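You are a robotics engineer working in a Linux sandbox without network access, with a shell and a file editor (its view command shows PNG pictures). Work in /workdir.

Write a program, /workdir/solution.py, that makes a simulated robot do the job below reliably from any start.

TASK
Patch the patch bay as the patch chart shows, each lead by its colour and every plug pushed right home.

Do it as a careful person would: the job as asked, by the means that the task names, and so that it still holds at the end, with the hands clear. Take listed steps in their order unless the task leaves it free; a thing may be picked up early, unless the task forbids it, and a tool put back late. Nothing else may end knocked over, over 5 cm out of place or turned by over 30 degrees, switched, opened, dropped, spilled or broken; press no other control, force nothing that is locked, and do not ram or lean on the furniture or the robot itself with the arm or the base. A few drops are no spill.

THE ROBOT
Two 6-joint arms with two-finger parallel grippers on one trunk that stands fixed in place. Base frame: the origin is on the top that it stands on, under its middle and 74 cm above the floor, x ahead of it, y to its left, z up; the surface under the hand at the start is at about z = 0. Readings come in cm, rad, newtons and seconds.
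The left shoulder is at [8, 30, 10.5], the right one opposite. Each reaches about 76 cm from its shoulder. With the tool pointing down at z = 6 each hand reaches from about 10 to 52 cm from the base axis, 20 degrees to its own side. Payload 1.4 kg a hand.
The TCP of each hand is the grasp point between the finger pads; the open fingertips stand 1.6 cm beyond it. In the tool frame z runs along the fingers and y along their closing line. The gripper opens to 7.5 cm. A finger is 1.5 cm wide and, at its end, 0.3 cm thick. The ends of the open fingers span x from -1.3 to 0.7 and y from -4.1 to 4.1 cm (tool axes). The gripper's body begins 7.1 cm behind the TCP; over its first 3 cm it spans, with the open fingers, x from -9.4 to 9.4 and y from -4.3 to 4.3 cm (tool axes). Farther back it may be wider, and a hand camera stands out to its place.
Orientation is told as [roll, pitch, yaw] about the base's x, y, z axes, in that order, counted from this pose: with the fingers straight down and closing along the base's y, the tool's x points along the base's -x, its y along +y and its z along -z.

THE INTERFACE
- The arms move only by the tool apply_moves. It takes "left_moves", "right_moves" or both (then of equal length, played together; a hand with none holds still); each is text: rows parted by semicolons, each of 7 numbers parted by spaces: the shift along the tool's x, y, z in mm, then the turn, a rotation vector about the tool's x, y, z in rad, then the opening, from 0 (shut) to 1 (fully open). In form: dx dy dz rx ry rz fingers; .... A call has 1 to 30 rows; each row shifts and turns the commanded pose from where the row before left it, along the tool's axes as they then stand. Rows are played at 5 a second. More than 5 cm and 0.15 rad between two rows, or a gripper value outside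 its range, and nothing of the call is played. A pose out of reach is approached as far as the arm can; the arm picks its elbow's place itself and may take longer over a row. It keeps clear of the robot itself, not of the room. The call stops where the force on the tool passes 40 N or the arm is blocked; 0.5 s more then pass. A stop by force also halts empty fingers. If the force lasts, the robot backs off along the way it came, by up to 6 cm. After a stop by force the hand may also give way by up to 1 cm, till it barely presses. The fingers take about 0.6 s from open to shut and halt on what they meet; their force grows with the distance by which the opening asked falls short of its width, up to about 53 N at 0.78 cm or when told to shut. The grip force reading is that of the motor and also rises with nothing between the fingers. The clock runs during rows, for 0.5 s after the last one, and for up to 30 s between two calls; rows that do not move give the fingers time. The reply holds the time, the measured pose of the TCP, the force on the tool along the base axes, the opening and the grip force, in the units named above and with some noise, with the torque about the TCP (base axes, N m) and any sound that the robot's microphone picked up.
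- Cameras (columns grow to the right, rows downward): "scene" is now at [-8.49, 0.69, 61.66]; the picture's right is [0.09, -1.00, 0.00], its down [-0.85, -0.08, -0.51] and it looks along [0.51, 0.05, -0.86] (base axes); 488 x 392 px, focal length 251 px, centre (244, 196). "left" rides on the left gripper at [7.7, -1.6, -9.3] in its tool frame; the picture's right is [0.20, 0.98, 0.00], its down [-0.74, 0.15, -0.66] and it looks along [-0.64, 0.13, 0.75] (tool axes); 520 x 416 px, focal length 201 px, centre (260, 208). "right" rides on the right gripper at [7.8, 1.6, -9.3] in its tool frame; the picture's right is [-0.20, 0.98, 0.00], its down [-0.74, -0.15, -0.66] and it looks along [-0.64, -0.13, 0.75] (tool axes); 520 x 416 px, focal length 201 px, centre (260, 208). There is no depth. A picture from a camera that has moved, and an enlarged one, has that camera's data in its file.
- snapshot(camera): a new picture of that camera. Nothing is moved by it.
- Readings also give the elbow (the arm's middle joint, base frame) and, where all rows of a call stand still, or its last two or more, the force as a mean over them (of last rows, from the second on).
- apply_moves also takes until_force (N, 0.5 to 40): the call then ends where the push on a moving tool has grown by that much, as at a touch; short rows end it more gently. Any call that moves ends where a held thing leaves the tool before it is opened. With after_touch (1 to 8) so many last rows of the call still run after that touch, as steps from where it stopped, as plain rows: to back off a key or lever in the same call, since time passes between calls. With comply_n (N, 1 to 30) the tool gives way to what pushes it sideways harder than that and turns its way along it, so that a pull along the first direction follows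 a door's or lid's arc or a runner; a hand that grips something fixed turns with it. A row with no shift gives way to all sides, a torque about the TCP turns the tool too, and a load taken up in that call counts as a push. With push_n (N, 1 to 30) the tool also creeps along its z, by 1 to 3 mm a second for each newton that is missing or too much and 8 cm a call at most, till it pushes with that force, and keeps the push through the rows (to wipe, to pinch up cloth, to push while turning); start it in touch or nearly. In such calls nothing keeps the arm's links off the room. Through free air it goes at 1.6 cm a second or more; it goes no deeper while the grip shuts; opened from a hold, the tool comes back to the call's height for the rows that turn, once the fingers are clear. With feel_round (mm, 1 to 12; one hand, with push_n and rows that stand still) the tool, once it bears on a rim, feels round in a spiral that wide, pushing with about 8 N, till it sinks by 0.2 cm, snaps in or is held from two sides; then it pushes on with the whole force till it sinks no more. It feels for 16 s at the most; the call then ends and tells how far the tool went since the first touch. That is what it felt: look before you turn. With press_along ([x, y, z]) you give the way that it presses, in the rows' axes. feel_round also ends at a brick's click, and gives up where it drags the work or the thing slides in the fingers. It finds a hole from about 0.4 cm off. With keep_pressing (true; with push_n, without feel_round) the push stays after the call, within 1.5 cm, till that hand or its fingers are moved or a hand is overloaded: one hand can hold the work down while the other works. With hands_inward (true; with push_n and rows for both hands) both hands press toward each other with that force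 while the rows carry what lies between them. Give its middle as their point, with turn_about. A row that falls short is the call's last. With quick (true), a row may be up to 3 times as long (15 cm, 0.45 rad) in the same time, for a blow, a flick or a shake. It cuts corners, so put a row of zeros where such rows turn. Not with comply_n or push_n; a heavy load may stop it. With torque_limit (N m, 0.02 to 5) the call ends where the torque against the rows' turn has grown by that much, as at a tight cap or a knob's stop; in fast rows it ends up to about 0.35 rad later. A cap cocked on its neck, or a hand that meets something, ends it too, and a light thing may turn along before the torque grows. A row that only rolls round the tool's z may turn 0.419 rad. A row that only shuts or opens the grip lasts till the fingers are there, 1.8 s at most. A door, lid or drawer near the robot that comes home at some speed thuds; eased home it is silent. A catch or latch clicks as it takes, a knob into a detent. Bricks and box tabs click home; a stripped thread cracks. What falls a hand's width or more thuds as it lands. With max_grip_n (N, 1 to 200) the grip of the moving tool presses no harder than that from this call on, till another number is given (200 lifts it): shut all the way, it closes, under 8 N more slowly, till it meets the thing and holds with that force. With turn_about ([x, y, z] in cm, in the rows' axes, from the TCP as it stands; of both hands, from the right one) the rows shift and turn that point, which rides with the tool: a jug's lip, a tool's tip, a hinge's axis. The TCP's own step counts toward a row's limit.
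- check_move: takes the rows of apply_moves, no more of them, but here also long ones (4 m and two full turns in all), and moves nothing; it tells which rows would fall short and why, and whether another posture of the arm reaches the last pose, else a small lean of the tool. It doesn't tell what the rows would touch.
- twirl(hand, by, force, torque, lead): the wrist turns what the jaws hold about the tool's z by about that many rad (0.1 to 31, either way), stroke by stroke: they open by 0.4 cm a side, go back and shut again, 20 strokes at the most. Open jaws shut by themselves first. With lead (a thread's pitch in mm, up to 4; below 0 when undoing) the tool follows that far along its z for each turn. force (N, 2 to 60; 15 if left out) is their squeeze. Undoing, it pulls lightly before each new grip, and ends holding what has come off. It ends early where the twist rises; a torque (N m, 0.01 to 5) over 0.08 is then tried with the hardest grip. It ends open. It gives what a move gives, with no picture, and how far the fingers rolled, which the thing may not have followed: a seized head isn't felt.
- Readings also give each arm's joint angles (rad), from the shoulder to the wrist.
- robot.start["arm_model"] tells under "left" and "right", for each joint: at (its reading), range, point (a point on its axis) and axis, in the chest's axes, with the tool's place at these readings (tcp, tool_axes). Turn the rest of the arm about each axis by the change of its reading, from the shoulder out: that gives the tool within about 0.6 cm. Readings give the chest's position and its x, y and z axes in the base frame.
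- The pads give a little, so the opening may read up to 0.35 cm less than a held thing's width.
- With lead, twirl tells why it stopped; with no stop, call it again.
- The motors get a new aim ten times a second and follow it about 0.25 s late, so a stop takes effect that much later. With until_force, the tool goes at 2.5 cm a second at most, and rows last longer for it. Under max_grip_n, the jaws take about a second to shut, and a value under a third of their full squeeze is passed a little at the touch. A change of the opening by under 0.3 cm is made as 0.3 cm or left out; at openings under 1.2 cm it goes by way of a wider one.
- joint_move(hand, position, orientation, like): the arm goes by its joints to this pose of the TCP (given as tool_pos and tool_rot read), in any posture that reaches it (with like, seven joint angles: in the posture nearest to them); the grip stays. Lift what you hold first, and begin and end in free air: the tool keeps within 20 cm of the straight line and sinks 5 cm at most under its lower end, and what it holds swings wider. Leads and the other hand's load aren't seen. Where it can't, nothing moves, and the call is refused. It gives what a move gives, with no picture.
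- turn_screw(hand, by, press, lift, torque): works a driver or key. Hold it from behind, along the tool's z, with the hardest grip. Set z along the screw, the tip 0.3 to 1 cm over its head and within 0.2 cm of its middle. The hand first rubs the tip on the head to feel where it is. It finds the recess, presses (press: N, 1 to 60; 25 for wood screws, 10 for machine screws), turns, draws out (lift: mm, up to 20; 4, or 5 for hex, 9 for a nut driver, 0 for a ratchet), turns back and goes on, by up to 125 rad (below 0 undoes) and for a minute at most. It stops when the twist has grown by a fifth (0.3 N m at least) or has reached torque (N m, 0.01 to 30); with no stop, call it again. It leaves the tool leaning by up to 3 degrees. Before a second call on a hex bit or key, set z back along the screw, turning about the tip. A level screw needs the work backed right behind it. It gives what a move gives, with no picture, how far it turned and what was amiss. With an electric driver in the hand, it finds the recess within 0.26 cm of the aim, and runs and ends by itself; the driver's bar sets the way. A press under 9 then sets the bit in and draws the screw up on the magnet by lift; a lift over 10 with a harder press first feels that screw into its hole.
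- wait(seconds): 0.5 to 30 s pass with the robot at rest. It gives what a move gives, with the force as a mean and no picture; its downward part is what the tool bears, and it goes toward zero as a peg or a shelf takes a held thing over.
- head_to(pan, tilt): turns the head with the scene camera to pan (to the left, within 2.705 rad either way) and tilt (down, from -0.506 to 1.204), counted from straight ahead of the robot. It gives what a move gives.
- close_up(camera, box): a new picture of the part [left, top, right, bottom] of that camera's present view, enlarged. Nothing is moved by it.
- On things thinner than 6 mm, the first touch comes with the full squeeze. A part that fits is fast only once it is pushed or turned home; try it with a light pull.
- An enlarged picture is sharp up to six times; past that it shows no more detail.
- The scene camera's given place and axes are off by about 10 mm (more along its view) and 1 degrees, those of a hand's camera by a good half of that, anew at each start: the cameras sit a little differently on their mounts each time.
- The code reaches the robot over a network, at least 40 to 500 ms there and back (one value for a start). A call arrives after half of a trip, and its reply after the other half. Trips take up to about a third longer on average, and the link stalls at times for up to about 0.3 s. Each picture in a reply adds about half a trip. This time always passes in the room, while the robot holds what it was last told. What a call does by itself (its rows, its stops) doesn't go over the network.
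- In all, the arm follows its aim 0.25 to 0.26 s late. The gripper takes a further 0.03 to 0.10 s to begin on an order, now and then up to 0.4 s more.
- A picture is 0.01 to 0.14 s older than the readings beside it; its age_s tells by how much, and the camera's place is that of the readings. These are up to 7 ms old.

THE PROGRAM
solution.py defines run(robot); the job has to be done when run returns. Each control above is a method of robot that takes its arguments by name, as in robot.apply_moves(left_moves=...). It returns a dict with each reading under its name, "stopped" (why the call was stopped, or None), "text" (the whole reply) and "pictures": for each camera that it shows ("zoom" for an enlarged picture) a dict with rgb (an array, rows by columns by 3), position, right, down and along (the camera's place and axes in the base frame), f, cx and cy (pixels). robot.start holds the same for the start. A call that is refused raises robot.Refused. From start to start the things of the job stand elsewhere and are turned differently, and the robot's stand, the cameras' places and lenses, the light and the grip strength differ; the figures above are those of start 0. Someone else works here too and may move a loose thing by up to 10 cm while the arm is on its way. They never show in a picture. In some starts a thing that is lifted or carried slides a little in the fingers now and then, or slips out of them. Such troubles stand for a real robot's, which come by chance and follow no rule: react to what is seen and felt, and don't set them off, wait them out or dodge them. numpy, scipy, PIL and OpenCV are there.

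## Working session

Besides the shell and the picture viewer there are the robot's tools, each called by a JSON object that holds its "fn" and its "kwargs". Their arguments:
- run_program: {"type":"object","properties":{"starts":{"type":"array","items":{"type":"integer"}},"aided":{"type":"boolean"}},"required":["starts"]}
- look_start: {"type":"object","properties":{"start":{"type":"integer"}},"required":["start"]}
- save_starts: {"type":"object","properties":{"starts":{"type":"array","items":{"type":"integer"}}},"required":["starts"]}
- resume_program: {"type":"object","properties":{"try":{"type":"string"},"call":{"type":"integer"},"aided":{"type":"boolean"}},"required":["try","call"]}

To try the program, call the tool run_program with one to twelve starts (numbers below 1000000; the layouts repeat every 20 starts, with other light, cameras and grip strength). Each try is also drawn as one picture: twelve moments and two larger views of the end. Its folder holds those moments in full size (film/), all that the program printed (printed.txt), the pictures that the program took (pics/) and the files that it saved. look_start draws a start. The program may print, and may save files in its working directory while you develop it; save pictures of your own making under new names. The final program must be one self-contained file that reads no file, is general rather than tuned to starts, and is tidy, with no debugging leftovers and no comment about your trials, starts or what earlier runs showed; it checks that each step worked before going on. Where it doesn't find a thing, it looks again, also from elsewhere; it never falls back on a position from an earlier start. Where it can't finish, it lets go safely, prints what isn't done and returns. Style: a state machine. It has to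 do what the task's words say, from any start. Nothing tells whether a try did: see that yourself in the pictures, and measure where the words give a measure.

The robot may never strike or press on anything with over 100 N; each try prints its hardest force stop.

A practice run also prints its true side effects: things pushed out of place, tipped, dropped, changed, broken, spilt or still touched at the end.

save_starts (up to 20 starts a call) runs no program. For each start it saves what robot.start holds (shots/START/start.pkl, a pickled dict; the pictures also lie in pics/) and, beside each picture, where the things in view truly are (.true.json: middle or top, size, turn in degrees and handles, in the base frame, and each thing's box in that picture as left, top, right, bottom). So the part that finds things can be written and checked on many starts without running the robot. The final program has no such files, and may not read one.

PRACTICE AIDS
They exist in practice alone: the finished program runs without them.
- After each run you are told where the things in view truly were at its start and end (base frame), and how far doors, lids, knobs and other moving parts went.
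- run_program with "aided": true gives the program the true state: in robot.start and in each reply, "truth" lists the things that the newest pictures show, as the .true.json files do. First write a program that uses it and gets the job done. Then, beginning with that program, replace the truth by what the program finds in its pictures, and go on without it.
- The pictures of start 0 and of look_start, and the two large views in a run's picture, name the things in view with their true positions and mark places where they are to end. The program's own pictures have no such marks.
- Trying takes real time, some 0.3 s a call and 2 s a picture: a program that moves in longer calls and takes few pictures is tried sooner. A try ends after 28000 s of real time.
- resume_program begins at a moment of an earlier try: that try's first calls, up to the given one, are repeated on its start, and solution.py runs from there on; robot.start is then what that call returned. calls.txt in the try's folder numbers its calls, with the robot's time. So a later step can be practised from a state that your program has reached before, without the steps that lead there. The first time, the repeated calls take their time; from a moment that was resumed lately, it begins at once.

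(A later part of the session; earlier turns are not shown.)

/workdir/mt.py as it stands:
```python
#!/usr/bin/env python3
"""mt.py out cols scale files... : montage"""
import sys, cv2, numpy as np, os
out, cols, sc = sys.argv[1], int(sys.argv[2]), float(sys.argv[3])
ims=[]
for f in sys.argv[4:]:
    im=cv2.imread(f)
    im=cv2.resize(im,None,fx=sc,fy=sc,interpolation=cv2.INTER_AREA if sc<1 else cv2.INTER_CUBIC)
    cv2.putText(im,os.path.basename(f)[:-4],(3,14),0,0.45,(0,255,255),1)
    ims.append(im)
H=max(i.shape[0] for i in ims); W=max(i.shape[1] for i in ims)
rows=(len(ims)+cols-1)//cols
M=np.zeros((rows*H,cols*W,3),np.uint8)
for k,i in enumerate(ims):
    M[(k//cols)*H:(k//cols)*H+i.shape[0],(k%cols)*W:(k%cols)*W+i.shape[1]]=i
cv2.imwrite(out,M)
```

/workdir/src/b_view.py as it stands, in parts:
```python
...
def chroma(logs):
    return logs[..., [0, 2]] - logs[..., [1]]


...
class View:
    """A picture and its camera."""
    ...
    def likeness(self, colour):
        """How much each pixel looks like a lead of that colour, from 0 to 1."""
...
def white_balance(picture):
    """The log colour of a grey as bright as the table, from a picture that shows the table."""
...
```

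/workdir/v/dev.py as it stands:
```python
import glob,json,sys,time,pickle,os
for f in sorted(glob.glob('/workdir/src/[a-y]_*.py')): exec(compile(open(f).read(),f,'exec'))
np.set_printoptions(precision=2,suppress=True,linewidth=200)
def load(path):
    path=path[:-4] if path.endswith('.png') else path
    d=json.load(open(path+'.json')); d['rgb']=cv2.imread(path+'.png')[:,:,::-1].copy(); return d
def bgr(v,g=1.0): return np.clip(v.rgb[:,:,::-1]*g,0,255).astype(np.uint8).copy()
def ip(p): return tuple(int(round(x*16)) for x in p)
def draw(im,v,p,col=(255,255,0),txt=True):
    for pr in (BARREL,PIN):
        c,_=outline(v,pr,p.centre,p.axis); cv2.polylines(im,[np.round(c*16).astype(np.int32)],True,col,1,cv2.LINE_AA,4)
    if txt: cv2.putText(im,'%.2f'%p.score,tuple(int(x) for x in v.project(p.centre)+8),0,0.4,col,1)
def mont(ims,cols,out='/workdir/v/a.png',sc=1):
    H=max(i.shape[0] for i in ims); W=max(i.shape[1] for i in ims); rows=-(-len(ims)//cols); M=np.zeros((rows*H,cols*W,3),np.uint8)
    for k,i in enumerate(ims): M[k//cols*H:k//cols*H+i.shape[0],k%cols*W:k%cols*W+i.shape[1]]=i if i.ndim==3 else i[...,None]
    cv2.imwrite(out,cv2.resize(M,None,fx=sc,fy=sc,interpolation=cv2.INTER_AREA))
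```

```bash
cd /workdir; cut -c1-190 runs/027_start0/log.txt | grep -v "^  pic"; ls runs/027_start0 | tr '\n' ' '
```

```text
===== SET_UP None None 0.00
  mv 3.2 l [25.73 30.1  32.12] lag [ 0.14  0.09 -0.1 ] F [ 0 -2  4] gap 7.50
  mv 4.3 l [25.73 30.09 32.12] lag [ 0.14  0.1  -0.1 ] F [1 0 3] gap 7.50
  mv 5.9 l [25.73 30.13 32.12] lag [ 0.14  0.06 -0.1 ] F [0 0 1] gap 2.52
mount left [-0.2  -0.1  -0.12] [-0.42  0.66  0.22 -0.46  0.83  0.36 -0.51 -0.6 ]
  mv 9.4 r [ 25.83 -30.22  32.  ] lag [0.04 0.07 0.02] F [0 4 2] gap 7.50
  mv 10.4 r [ 25.83 -30.22  31.99] lag [0.03 0.07 0.01] F [0 2 3] gap 7.50
  mv 12.1 r [ 25.79 -30.22  32.02] lag [ 0.07  0.07 -0.02] F [ 0 -3  3] gap 2.53
mount right [-0.1  -0.32  0.18] [-0.09  1.35  0.16 -1.11  1.03  0.1  -1.21 -0.1 ]
scene bay [36.53  0.26  7.93] -1.20 11.40
edges ((47.75 -0.00) (-90.00 0.00))
===== SURVEY None None 12.10
scene bay [35.3   0.27  5.8 ] -1.20 23.60
loose ((red (37.50 20.90 0.70) -173 0.93) (red (36.80 25.30 0.70) -173 0.90) (blue (26.40 22.80 0.70) 150 0.92) (blue (24.40 18.90 0.70) 158 0.88) (yellow (17.50 -20.50 0.70) 172 0.89) (yell
===== APPROACH yellow (1 4) 12.10
grasp True -1.70 right [ 14.42 -15.7    1.6 ] [ 0.  0. -1.]
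  mv 26.9 r [ 18.03 -16.36   8.44] lag [-0.21  0.11 -0.32] F [ 1 -1  2] gap 3.54
hover (((-0.40 -0.90 -0.00) 172 0.92) ((-0.90 -5.30 -0.00) 172 0.85))
===== PICK yellow (1 4) 26.90
grasp True -1.70 right [ 14.06 -16.59   1.6 ] [ 0.  0. -1.]
  mv 28.9 r [ 14.07 -16.48   4.2 ] lag [-0.19  0.03 -0.13] F [3 1 1] gap 3.54
sight (0.99) (0.97 [-0.1   0.15  0.02] [-3.67  0.01  3.5 ] [ 1.    0.   -0.03])
grasp True -1.70 right [ 13.96 -16.44   1.6 ] [ 0.  0. -1.]
  mv 31.3 r [ 13.89 -16.54   1.72] lag [-0.13 -0.1  -0.86] F [ 2 -1 11] gap 2.25
  mv 32.5 r [ 13.82 -16.86   1.73] lag [-0.06  0.22 -0.87] F [ 2 -1 12] gap 0.49
  mv 35.0 r [  4.82 -15.71   3.93] lag [-0.21 -0.32 -0.04] F [3 2 1] gap 0.49
===== HAND_OVER yellow (1 4) 35.00
meeting [22. -6. 12.] -60
  mv 39.6 r [21.8  -6.09 11.52] lag [ 0.13 -0.   -0.02] F [0 2 2] gap 0.49
  mv 43.7 l [19.15  0.52 15.39] lag [0.05 0.01 0.02] F [ 0 -4  2] gap 3.52
sight (0.99 0.30) (0.95 [-0.47 -0.01  0.86] [-4.02 -0.5   3.33] [ 0.44 -0.02  0.9 ])
  mv 45.6 l [20.24 -1.8  15.82] lag [ 0.01 -0.27  0.36] F [-3  3 -4] gap 3.52
sight (0.89) (0.80 [-0.1  -0.1  -0.06] [-1.9  -0.34  1.91] [ 0.35 -0.01  0.94])
  mv 47.3 l [20.97 -3.81 16.09] lag [ 0.37 -0.53  0.31] F [-2  6 -3] gap 3.52
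sight (0.94) (0.81 [-0.11 -0.24  0.03] [-0.27 -0.12  0.77] [ 0.47 -0.01  0.88])
  mv 48.7 l [21.09 -4.18 16.25] lag [ 0.15 -0.08 -0.02] F [-3  3 -2] gap 3.52
sight (0.94) (0.88 [ 0.09  0.1  -0.03] [0.11 0.12 0.58] [0.46 0.   0.89])
  mv 50.2 l [21.2  -4.25 16.37] lag [ 0.03 -0.   -0.19] F [-2  3  0] gap 1.26
  mv 51.5 r [21.84 -6.1  11.53] lag [-0.01 -0.05 -0.16] F [0 1 3] gap 2.50
  mv 53.1 r [ 21.78 -13.08  12.26] lag [ 0.25 -0.03  0.35] F [-3  2 -2] gap 2.50
  mv 57.0 r [ 25.59 -29.99  32.22] lag [ 0.19 -0.02  0.55] F [ 0  1 -4] gap 2.50
follow 0.92 [0.18 0.03 0.03] MOVED
held [0.35 0.02 0.52] [26.94  0.6 ] tip [2.43 0.06 4.62] 0.98
===== AIM yellow (1 4) 57.00
  mv 59.6 l [32.71 -6.08 14.46] lag [ 0.31  0.49 -0.52] F [-6  9  0] gap 1.26
follow 1.00 [-0.04  0.01  0.07] 
held [0.29 0.03 0.62] [27.17  0.37] tip [2.39 0.06 4.71] 0.94
search 3 17.70 13.10 [-0.72 -0.49  0.17] [-2.    0.69  3.36]
===== ENTER yellow (1 4) 59.60
  mv 62.2 l [32.4  -6.23 13.29] lag [-0.14  0.19  0.19] F [ 4 -4  1] gap 1.26
follow 0.96 [ 0. -0.  0.] 
jack 6.60 tip [ 0.22 -0.03  1.71] root [ 0.22 -0.05  4.71] skew [ 2.13 -0.56 -0.  ]
  mv 63.9 l [32.14 -6.25 12.28] lag [-0.22 -0.02  0.28] F [ 4 -5  2] gap 1.26
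follow 0.99 [-0.02  0.    0.03] 
jack 7.30 tip [-0.02 -0.07  0.71] root [-0.02 -0.08  3.71] skew [ 2.21 -0.69  0.  ]
  mv 66.3 l [32.3  -6.2  10.48] lag [-0.16  0.08 -0.32] F [ 2 -3  2] gap 1.26
follow 0.99 [-0.07  0.02  0.14] 
jack 4.50 tip [ 0.22 -0.05 -1.11] root [ 0.18 -0.05  1.89] skew [ 2.21 -0.9   0.  ]
===== PRESS yellow (1 4) 66.30
  mv 69.8 l [32.25 -6.05  9.35] lag [-1.8   2.05 -2.98] F [-1  1  6] gap 1.26
follow 0.98 [-0.09 -0.03  0.05] 
jack 13.80 tip [ 0.09  0.1  -2.  ] root [0.07 0.04 1.  ] skew [ 1.91 -0.93  0.01]
press 10  2.00
  mv 73.5 l [32.15 -6.01  8.  ] lag [-2.85  3.63 -4.65] F [ 2 -5 13] gap 1.26 heard: snap
follow 0.99 [-0.12 -0.02 -0.05] MOVED
jack 12.60 tip [ 0.17  0.05 -3.14] root [ 0.16 -0.01 -0.14] skew [ 1.59 -1.09  0.01]
press 16 snap 3.14
===== RELEASE yellow (1 4) 73.50
  mv 75.4 l [32.25 -6.22  8.29] lag [-0.1   0.21 -0.29] F [0 0 0] gap 1.26
  mv 76.6 l [32.26 -6.21  8.29] lag [-0.11  0.2  -0.29] F [0 0 0] gap 2.46
follow 0.96 [-0.04  0.    0.08] 
jack 12.50 tip [ 0.17  0.05 -3.13] root [ 0.16 -0.01 -0.13] skew [ 2.03 -0.55  0.  ]
released 3.13
  mv 78.8 l [30.97 -5.81 15.08] lag [-0.05  0.15  0.7 ] F [ 0  2 -3] gap 2.46
===== SURVEY yellow (1 4) 78.80
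  mv 82.5 l [25.51 30.05 32.35] lag [ 0.27 -0.06  0.42] F [ 0  2 -1] gap 2.46
scene bay [35.3   0.27  5.8 ] -1.20 22.80
loose ((red (37.50 20.90 0.70) -173 0.91) (red (36.80 25.30 0.70) -173 0.90) (blue (26.40 22.80 0.70) 150 0.92) (blue (24.40 18.90 0.70) 158 0.88) (yellow (20.40 -9.60 0.70) 180 0.93) (green
===== APPROACH yellow (0 2) 82.50
grasp True -1.60 right [16.61 -9.65  1.6 ] [ 0.  0. -1.]
  mv 93.6 r [20.23 -9.65  8.53] lag [-0.01  0.53 -0.  ] F [-1 -4 -1] gap 3.49
hover (((-0.20 -0.90 -0.00) 180 0.82))
===== PICK yellow (0 2) 93.60
grasp True -1.60 right [ 16.38 -10.51   1.6 ] [ 0.  0. -1.]
  mv 95.4 r [ 16.51 -10.34   4.23] lag [-0.36 -0.05 -0.08] F [3 2 1] gap 3.49
sight (0.89 0.27) (0.69 [0.67 0.22 0.81] [-4.31  0.04  2.77] [ 1.   -0.05 -0.02])
grasp True -1.60 right [ 17.05 -10.47   1.6 ] [ 0.  0. -1.]
  mv 97.9 r [ 17.05 -10.43   1.78] lag [-0.17 -0.27 -1.01] F [1 1 8] gap 2.21
  mv 99.1 r [ 16.98 -10.78   1.74] lag [-0.1   0.08 -0.97] F [0 0 8] gap 1.26
SETBACK PICK the right hand hasn't got the yellow plug: its fingers are 1.26 cm apart
===== RECOVER yellow (0 2) 99.10
  mv 99.9 l [25.47 30.01 32.44] lag [0.02 0.02 0.01] F [ 0  0 -2] gap 2.46
  mv 100.8 r [ 17.   -10.81   1.77] lag [-0.02  0.03 -0.03] F [3 3 1] gap 1.26
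  mv 102.0 r [ 17.   -10.79   1.79] lag [-0.02  0.01 -0.05] F [0 0 0] gap 2.46
  mv 103.5 r [ 16.06 -10.7    5.86] lag [-0.08  0.15  0.42] F [ 0 -1 -3] gap 2.46
  mv 106.7 r [ 25.73 -30.16  32.27] lag [ 0.05 -0.1   0.5 ] F [ 0  0 -5] gap 2.46
===== SURVEY yellow (0 2) 106.70
scene bay [35.3   0.27  5.79] -1.20 22.90
loose ((red (37.50 20.90 0.70) -173 0.92) (red (36.80 25.30 0.70) -173 0.90) (blue (26.40 22.80 0.70) 150 0.91) (blue (24.40 18.90 0.70) 158 0.89) (yellow (20.40 -10.10 0.70) 180 0.95) (gree
===== APPROACH yellow (0 2) 106.70
grasp True -1.60 right [ 16.61 -10.14   1.6 ] [ 0.  0. -1.]
  mv 117.1 r [ 20.15 -10.15   8.65] lag [ 0.07  0.53 -0.12] F [-3 -4 -1] gap 3.46
hover (((-0.40 -0.80 -0.00) 180 0.79))
===== PICK yellow (0 2) 117.10
grasp True -1.60 right [ 16.23 -10.89   1.6 ] [ 0.  0. -1.]
  mv 119.2 r [ 16.41 -10.86   4.3 ] lag [-0.31  0.02 -0.18] F [3 2 1] gap 3.46
sight (0.90 0.27) (0.66 [0.91 0.17 0.92] [-4.5   0.13  2.72] [ 1.   -0.04 -0.01])
grasp True -1.60 right [ 17.14 -10.88   1.6 ] [ 0.  0. -1.]
  mv 121.7 r [ 17.14 -10.86   1.73] lag [-0.18 -0.24 -0.95] F [0 0 8] gap 2.16
  mv 122.9 r [ 17.1  -11.17   1.75] lag [-0.14  0.07 -0.97] F [-1 -1  8] gap 1.26
SETBACK PICK the right hand hasn't got the yellow plug: its fingers are 1.26 cm apart
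===== RECOVER yellow (0 2) 122.90
  mv 123.8 l [25.35 30.07 32.66] lag [ 0.1  -0.04 -0.09] F [ 0  2 -4] gap 2.46
  mv 124.6 r [ 17.09 -11.19   1.78] lag [ 0.01  0.02 -0.03] F [ 0  0 -1] gap 1.26
  mv 125.9 r [ 17.09 -11.17   1.78] lag [ 0.01  0.   -0.03] F [-1 -1 -1] gap 2.46
  mv 127.3 r [ 16.14 -11.13   6.  ] lag [-0.04  0.18  0.27] F [ 1 -2 -4] gap 2.46
  mv 130.5 r [ 25.72 -30.26  32.4 ] lag [0.06 0.   0.37] F [ 0  4 -4] gap 2.46
===== SURVEY yellow (0 2) 130.50
calls.txt film film.png log.txt m001_fingers.jpg m002_fingers.jpg m003_bay.jpg m004_survey.jpg m005_survey.jpg m006_hover.jpg m007_lying.jpg m008_offer.jpg m009_offer.jpg m010_offer.jpg m011_offer.jpg m012_held.jpg m013_held.jpg m014_panel.jpg m015_jack.jpg m016_jack.jpg m017_jack.jpg m018_jack.jpg m019_jack.jpg m020_jack.jpg m021_bay.jpg m022_survey.jpg m023_survey.jpg m024_hover.jpg m025_lying.jpg m026_bay.jpg m027_survey.jpg m028_survey.jpg m029_hover.jpg m030_lying.jpg pics printed.txt solution.py 
```

```bash
cd /workdir; for s in 1 2 3; do echo "## $s"; grep -v "^  pic\|^loose\|^scene\|^follow" runs/027_start$s/log.txt | sed -n '/APPROACH/,$p' | grep -v "mv.* 3[0-9]\.[0-9 ]*\] lag" | cut -c1-250 | grep -B7 "SETBACK" ; grep mount runs/027_start$s/log.txt; done; rm -f v/a.png; python mt.py v/a.png 4 0.7 runs/027_start0/m025* runs/027_start1/m*lying* runs/027_start2/m*offer* runs/027_start3/m*lying* runs/027_start3/m*hover*
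```

```text
## 1
===== PICK blue (1 0) 42.50
grasp True -1.60 left [22.3  18.57  1.6 ] [ 0.  0. -1.]
  mv 44.9 l [22.37 18.59  4.24] lag [-0.16 -0.1  -0.14] F [3 0 0] gap 3.55
sight (0.98) (0.80 [ 0.52 -0.21  0.22] [-4.24 -0.25  3.33] [ 1.    0.01 -0.05])
grasp True -1.60 left [22.82 18.36  1.6 ] [ 0.  0. -1.]
  mv 47.6 l [22.58 18.49  1.6 ] lag [-0.01  0.01 -0.8 ] F [1 0 7] gap 2.15
  mv 49.3 l [22.61 18.59  1.57] lag [-0.04 -0.09 -0.77] F [ 1 -1  6] gap 1.18
SETBACK PICK the left hand hasn't got the blue plug: its fingers are 1.18 cm apart
--
===== PICK red (1 2) 67.70
grasp True -1.40 left [36.04 16.35  1.6 ] [ 0.  0. -1.]
  mv 70.2 l [36.17 16.44  3.93] lag [-0.24 -0.26  0.34] F [ 5 -2  1] gap 3.48
sight (0.95) (0.73 [-0.09 -0.21  0.44] [-3.63 -0.34  2.79] [ 1.    0.03 -0.01])
grasp True -1.40 left [35.97 16.26  1.6 ] [ 0.  0. -1.]
  mv 72.7 l [36.23 16.26  1.57] lag [-0.5   0.1  -0.95] F [2 0 5] gap 2.17
  mv 74.1 l [36.22 16.51  1.56] lag [-0.49 -0.15 -0.94] F [ 3 -1  6] gap 1.23
SETBACK PICK the left hand hasn't got the red plug: its fingers are 1.23 cm apart
mount right [-1.25 -0.18  0.31] [-0.12  0.94  0.04 -0.99  1.    0.48 -0.77 -0.36]
## 2
  mv 37.3 r [ 14.41 -10.36   1.75] lag [-0.06 -0.15 -0.96] F [ 1  1 10] gap 0.50
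  mv 39.8 r [  7.72 -10.01   3.78] lag [-2.51 -1.86  0.19] F [10  4 -2] gap 0.50
===== HAND_OVER yellow (1 4) 39.80
meeting [22. -6. 12.] -60
  mv 44.3 r [20.85 -7.94  7.9 ] lag [1.06 1.83 4.19] F [ 4  4 -7] gap 0.50
  mv 48.2 l [19.06 -0.88 11.04] lag [-0.15 -0.02 -0.52] F [-2  2  0] gap 3.53
sight () None
SETBACK HAND_OVER the yellow plug isn't standing in the right hand
--
grasp True -1.60 left [25.94 18.29  1.6 ] [ 0.  0. -1.]
  mv 79.0 l [26.17 18.35  4.02] lag [-0.24  0.03  0.13] F [ 3 -1  0] gap 3.53
sight (0.95 0.26) (0.91 [-0.54  0.02  0.25] [-3.15 -0.41  3.07] [ 1.   -0.06 -0.02])
grasp True -1.60 left [25.3  18.14  1.6 ] [ 0.  0. -1.]
  mv 81.6 l [25.32 18.14  1.6 ] lag [-0.26  0.15 -0.83] F [ 2 -2  7] gap 2.23
  mv 82.8 l [25.41 18.27  1.6 ] lag [-0.35  0.02 -0.83] F [2 0 7] gap 0.50
  mv 85.1 l [21.77 19.85  3.9 ] lag [-4.78  2.66 -0.11] F [ 9 -5 -1] gap 0.50 left hand out of reach, approached as far as the arm can: row 8 (row 8: the arm would meet the robot's body; short by 1.5 cm and 0.0 rad)
SETBACK PICK the left arm didn't get there: out of reach
mount left [ 0.19 -0.56  0.94] [-0.17 -0.14  0.35 -1.08  0.49  0.76 -0.76  0.24]
mount right [-0.96 -0.46  0.14] [-0.55 -1.82  0.4   1.46  1.02 -0.65 -0.78  0.59]
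## 3
grasp True -1.70 right [ 15.53 -14.75   1.6 ] [ 0.  0. -1.]
  mv 109.8 r [ 15.88 -14.69   4.25] lag [-0.55  0.04 -0.16] F [4 2 0] gap 3.46
sight (0.99) (0.86 [ 0.3  -0.14 -0.21] [-3.63 -0.18  3.8 ] [ 1.    0.   -0.07])
grasp True -1.70 right [ 15.82 -14.88   1.6 ] [ 0.  0. -1.]
  mv 112.5 r [ 15.79 -14.78   1.74] lag [-0.16 -0.32 -1.12] F [ 0 -1 10] gap 2.17
  mv 113.9 r [ 15.86 -15.06   1.72] lag [-0.23 -0.04 -1.1 ] F [ 2 -1 11] gap 0.49
  mv 116.3 r [ 11.61 -15.89   3.86] lag [-4.39 -2.89  0.01] F [10  3 -1] gap 0.49 right hand out of reach, approached as far as the arm can: row 8 (row 8: the arm would meet the robot's body; short by 1.6 cm and 0.0 rad)
SETBACK PICK the right arm didn't get there: out of reach
--
grasp False -1.70 left [23.33 26.42  1.6 ] [ 0.  0. -1.]
  mv 143.2 l [26.2  24.71  8.53] lag [-0.27  0.11  0.15] F [3 0 1] gap 3.50
hover (((-0.00 0.10 0.00) 150 0.81) ((2.20 3.90 0.00) 150 0.77))
===== PICK white (1 3) 143.20
grasp False -1.70 left [23.33 26.54  1.6 ] [ 0.  0. -1.]
  mv 145.8 l [23.22 26.55  4.11] lag [ 0.08  0.06 -0.04] F [ 3 -3  2] gap 3.50
sight () None
SETBACK PICK the white plug isn't under the hand
mount left [0.01 0.1  0.2 ] [-0.29  0.76  0.4  -0.33  0.76  0.07 -0.95 -0.44]
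mount right [-0.43  0.05  0.14] [-0.27  0.46  0.03 -0.38  0.92 -0.1  -0.5   0.06]
```

View /workdir/v/a.png

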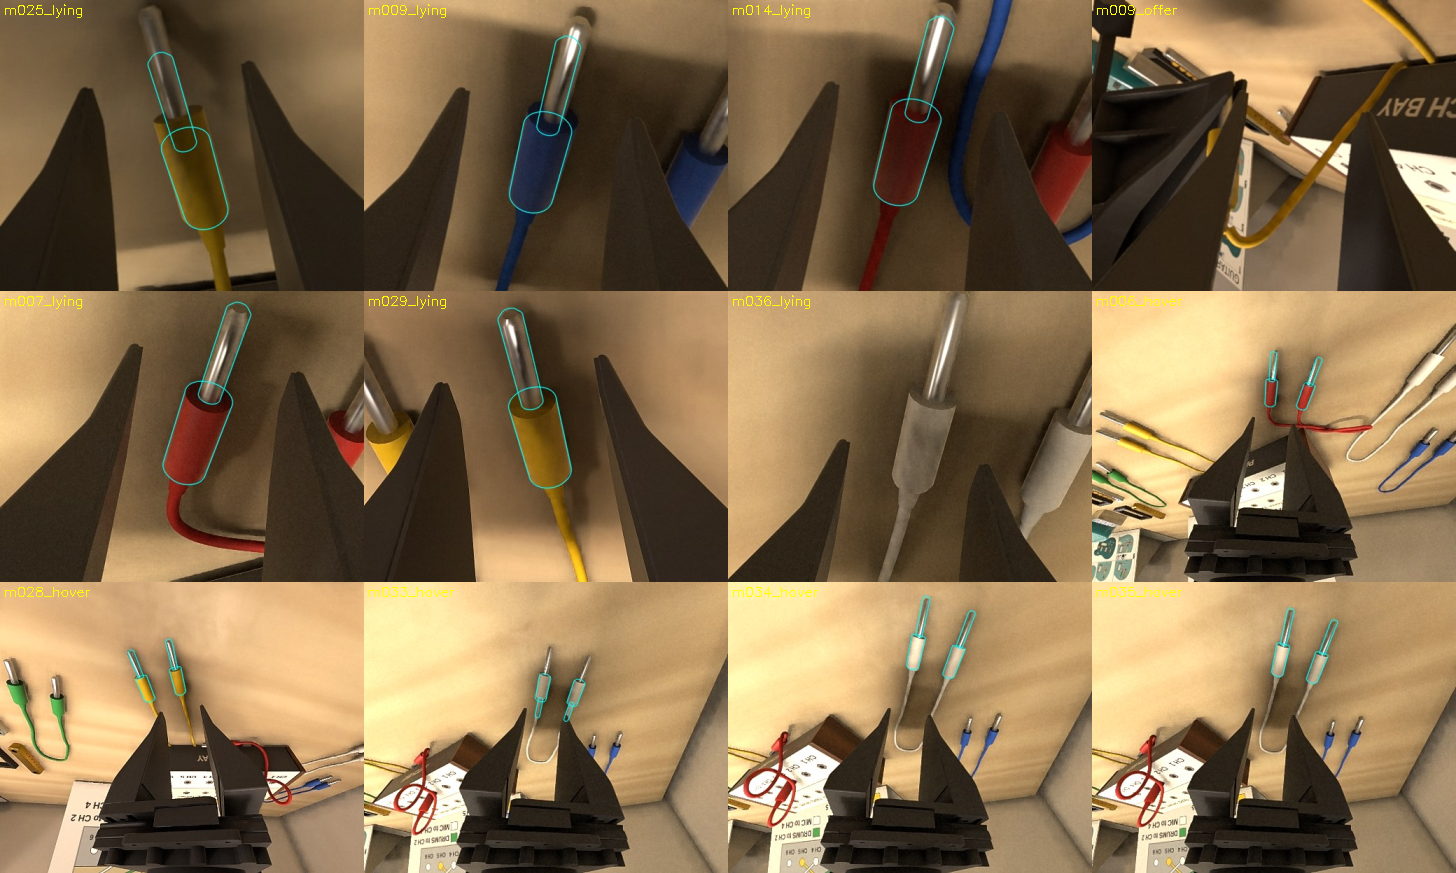

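```bash
cd /workdir; grep "^loose" runs/027_start3/log.txt | cut -c1-300; rm -f v/a.png; python mt.py v/a.png 3 1 runs/027_start3/m004* runs/027_start3/m02[56]* runs/027_start2/m00[45]* runs/027_start0/m023*; ls runs/027_start3/m02*
```

```text
loose ((red (20.80 8.90 0.70) 150 0.85) (red (22.70 12.80 0.70) 150 0.85) (blue (40.20 30.20 0.70) 165 0.88) (blue (41.30 34.40 0.70) 165 0.88) (yellow (21.40 -16.20 0.70) -158 0.86) (yellow (19.60 -12.20 0.70) -158 0.85) (green (25.60 -32.30 0.70) 165 0.92) (green (26.70 -28.10 0.70) 165 0.89) (whi
loose ((red (29.60 -1.00 0.70) -67 0.98) (blue (40.20 30.20 0.70) 165 0.88) (blue (41.30 34.40 0.70) 165 0.88) (yellow (21.40 -16.20 0.70) -158 0.86) (yellow (19.60 -12.20 0.70) -158 0.85) (green (25.60 -32.30 0.70) 165 0.91) (green (26.70 -28.10 0.70) 165 0.89) (white (24.20 26.40 0.70) 150 0.79) (
loose ((red (29.60 -1.00 0.70) -67 0.98) (blue (40.20 30.20 0.70) 165 0.88) (blue (41.30 34.40 0.70) 165 0.87) (yellow (16.50 -17.70 0.70) -158 0.87) (yellow (21.30 -16.40 0.70) -150 0.68) (green (25.60 -32.30 0.70) 165 0.92) (green (26.70 -28.10 0.70) 165 0.89) (white (24.20 26.40 0.70) 150 0.80) (
runs/027_start3/m020_jack.jpg
runs/027_start3/m021_jack.jpg
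runs/027_start3/m022_jack.jpg
runs/027_start3/m023_jack.jpg
runs/027_start3/m024_jack.jpg
runs/027_start3/m025_bay.jpg
runs/027_start3/m026_survey.jpg
runs/027_start3/m027_survey.jpg
runs/027_start3/m028_hover.jpg
runs/027_start3/m029_lying.jpg
```

View /workdir/v/a.png

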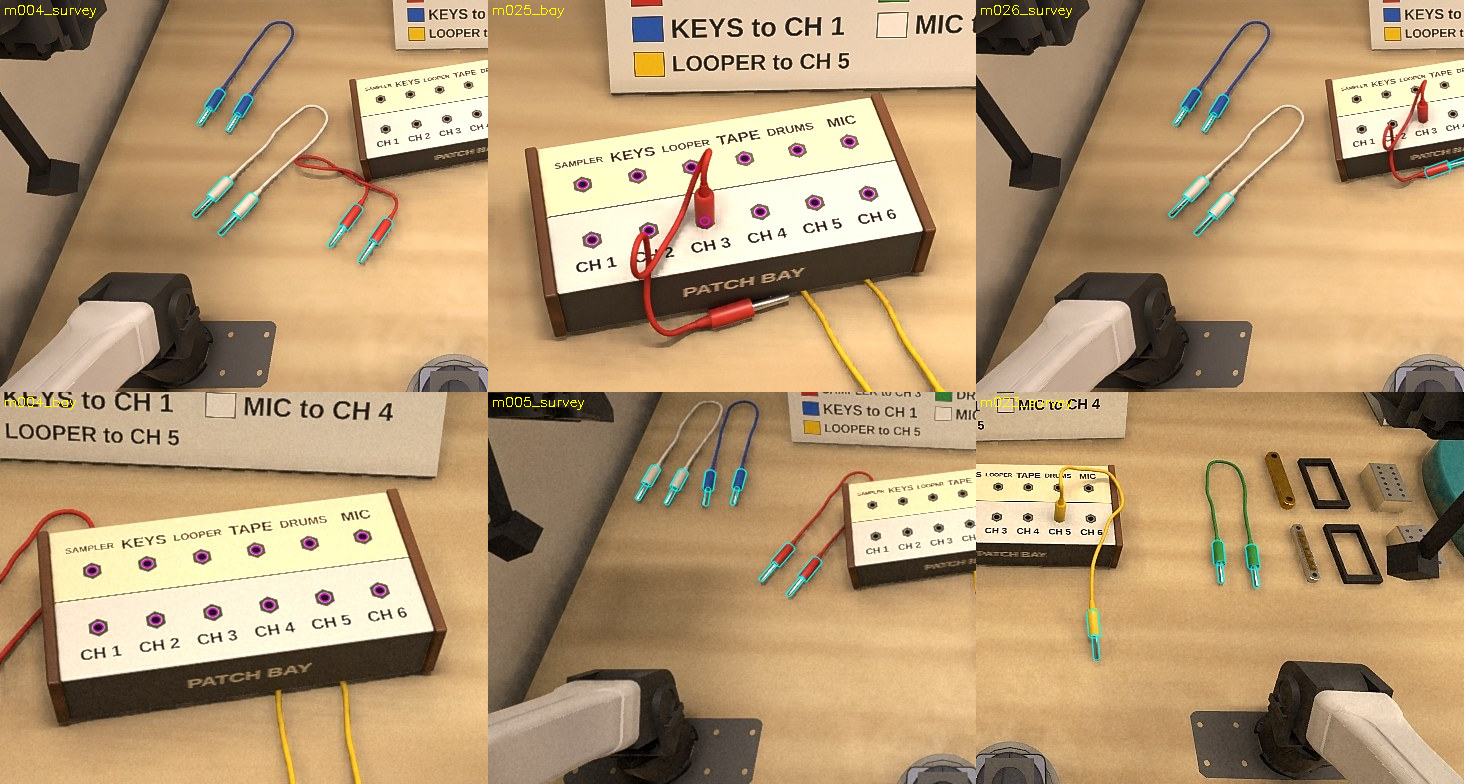

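```bash
cd /workdir; ls runs/027_start3/pics/*png | tail -4; cat > v/t8.py <<'E'
exec(open('/workdir/v/dev.py').read())
d='runs/027_start3/pics/'; tone=white_balance(load(d+'000_left')); print(tone)
F=sorted(glob.glob(d+'*.png')); v=View(load(F[-1]),tone); w=View(load(F[-2]),tone)
for name,(x,y) in dict(plug=(275,215),plug2=(265,250),shadow=(350,200),shadow2=(225,260),lit=(100,100),lit2=(450,60),other=(490,250),finger=(90,360)).items(): print(name,chroma(v.logs[y-3:y+4,x-3:x+4].mean((0,1))),v.grey[y,x].round(2))
ims=[bgr(v),(v.likeness('white')*255).astype(np.uint8),(w.likeness('white')*255).astype(np.uint8)]
ims+=[cv2.imread(f) for f in sorted(glob.glob('runs/027_start1/m*fingers*'))+sorted(glob.glob('runs/027_start2/m*fingers*'))[:2]]
mont(ims,3,sc=0.8)
E
rm -f v/a.png; python v/t8.py
```

```text
runs/027_start3/pics/108_left.png
runs/027_start3/pics/110_left.png
runs/027_start3/pics/112_left.png
runs/027_start3/pics/114_zoom.png
[5.03 4.94 4.82]
plug [ 0.06 -0.1 ] -0.77
plug2 [ 0.05 -0.1 ] -0.6
shadow [ 0.16 -0.33] -1.2
shadow2 [ 0.13 -0.31] -1.14
lit [ 0.11 -0.21] -0.15
lit2 [ 0.11 -0.23] -0.46
other [ 0.03 -0.07] -0.16
finger [ 0.13 -0.21] -1.42
```

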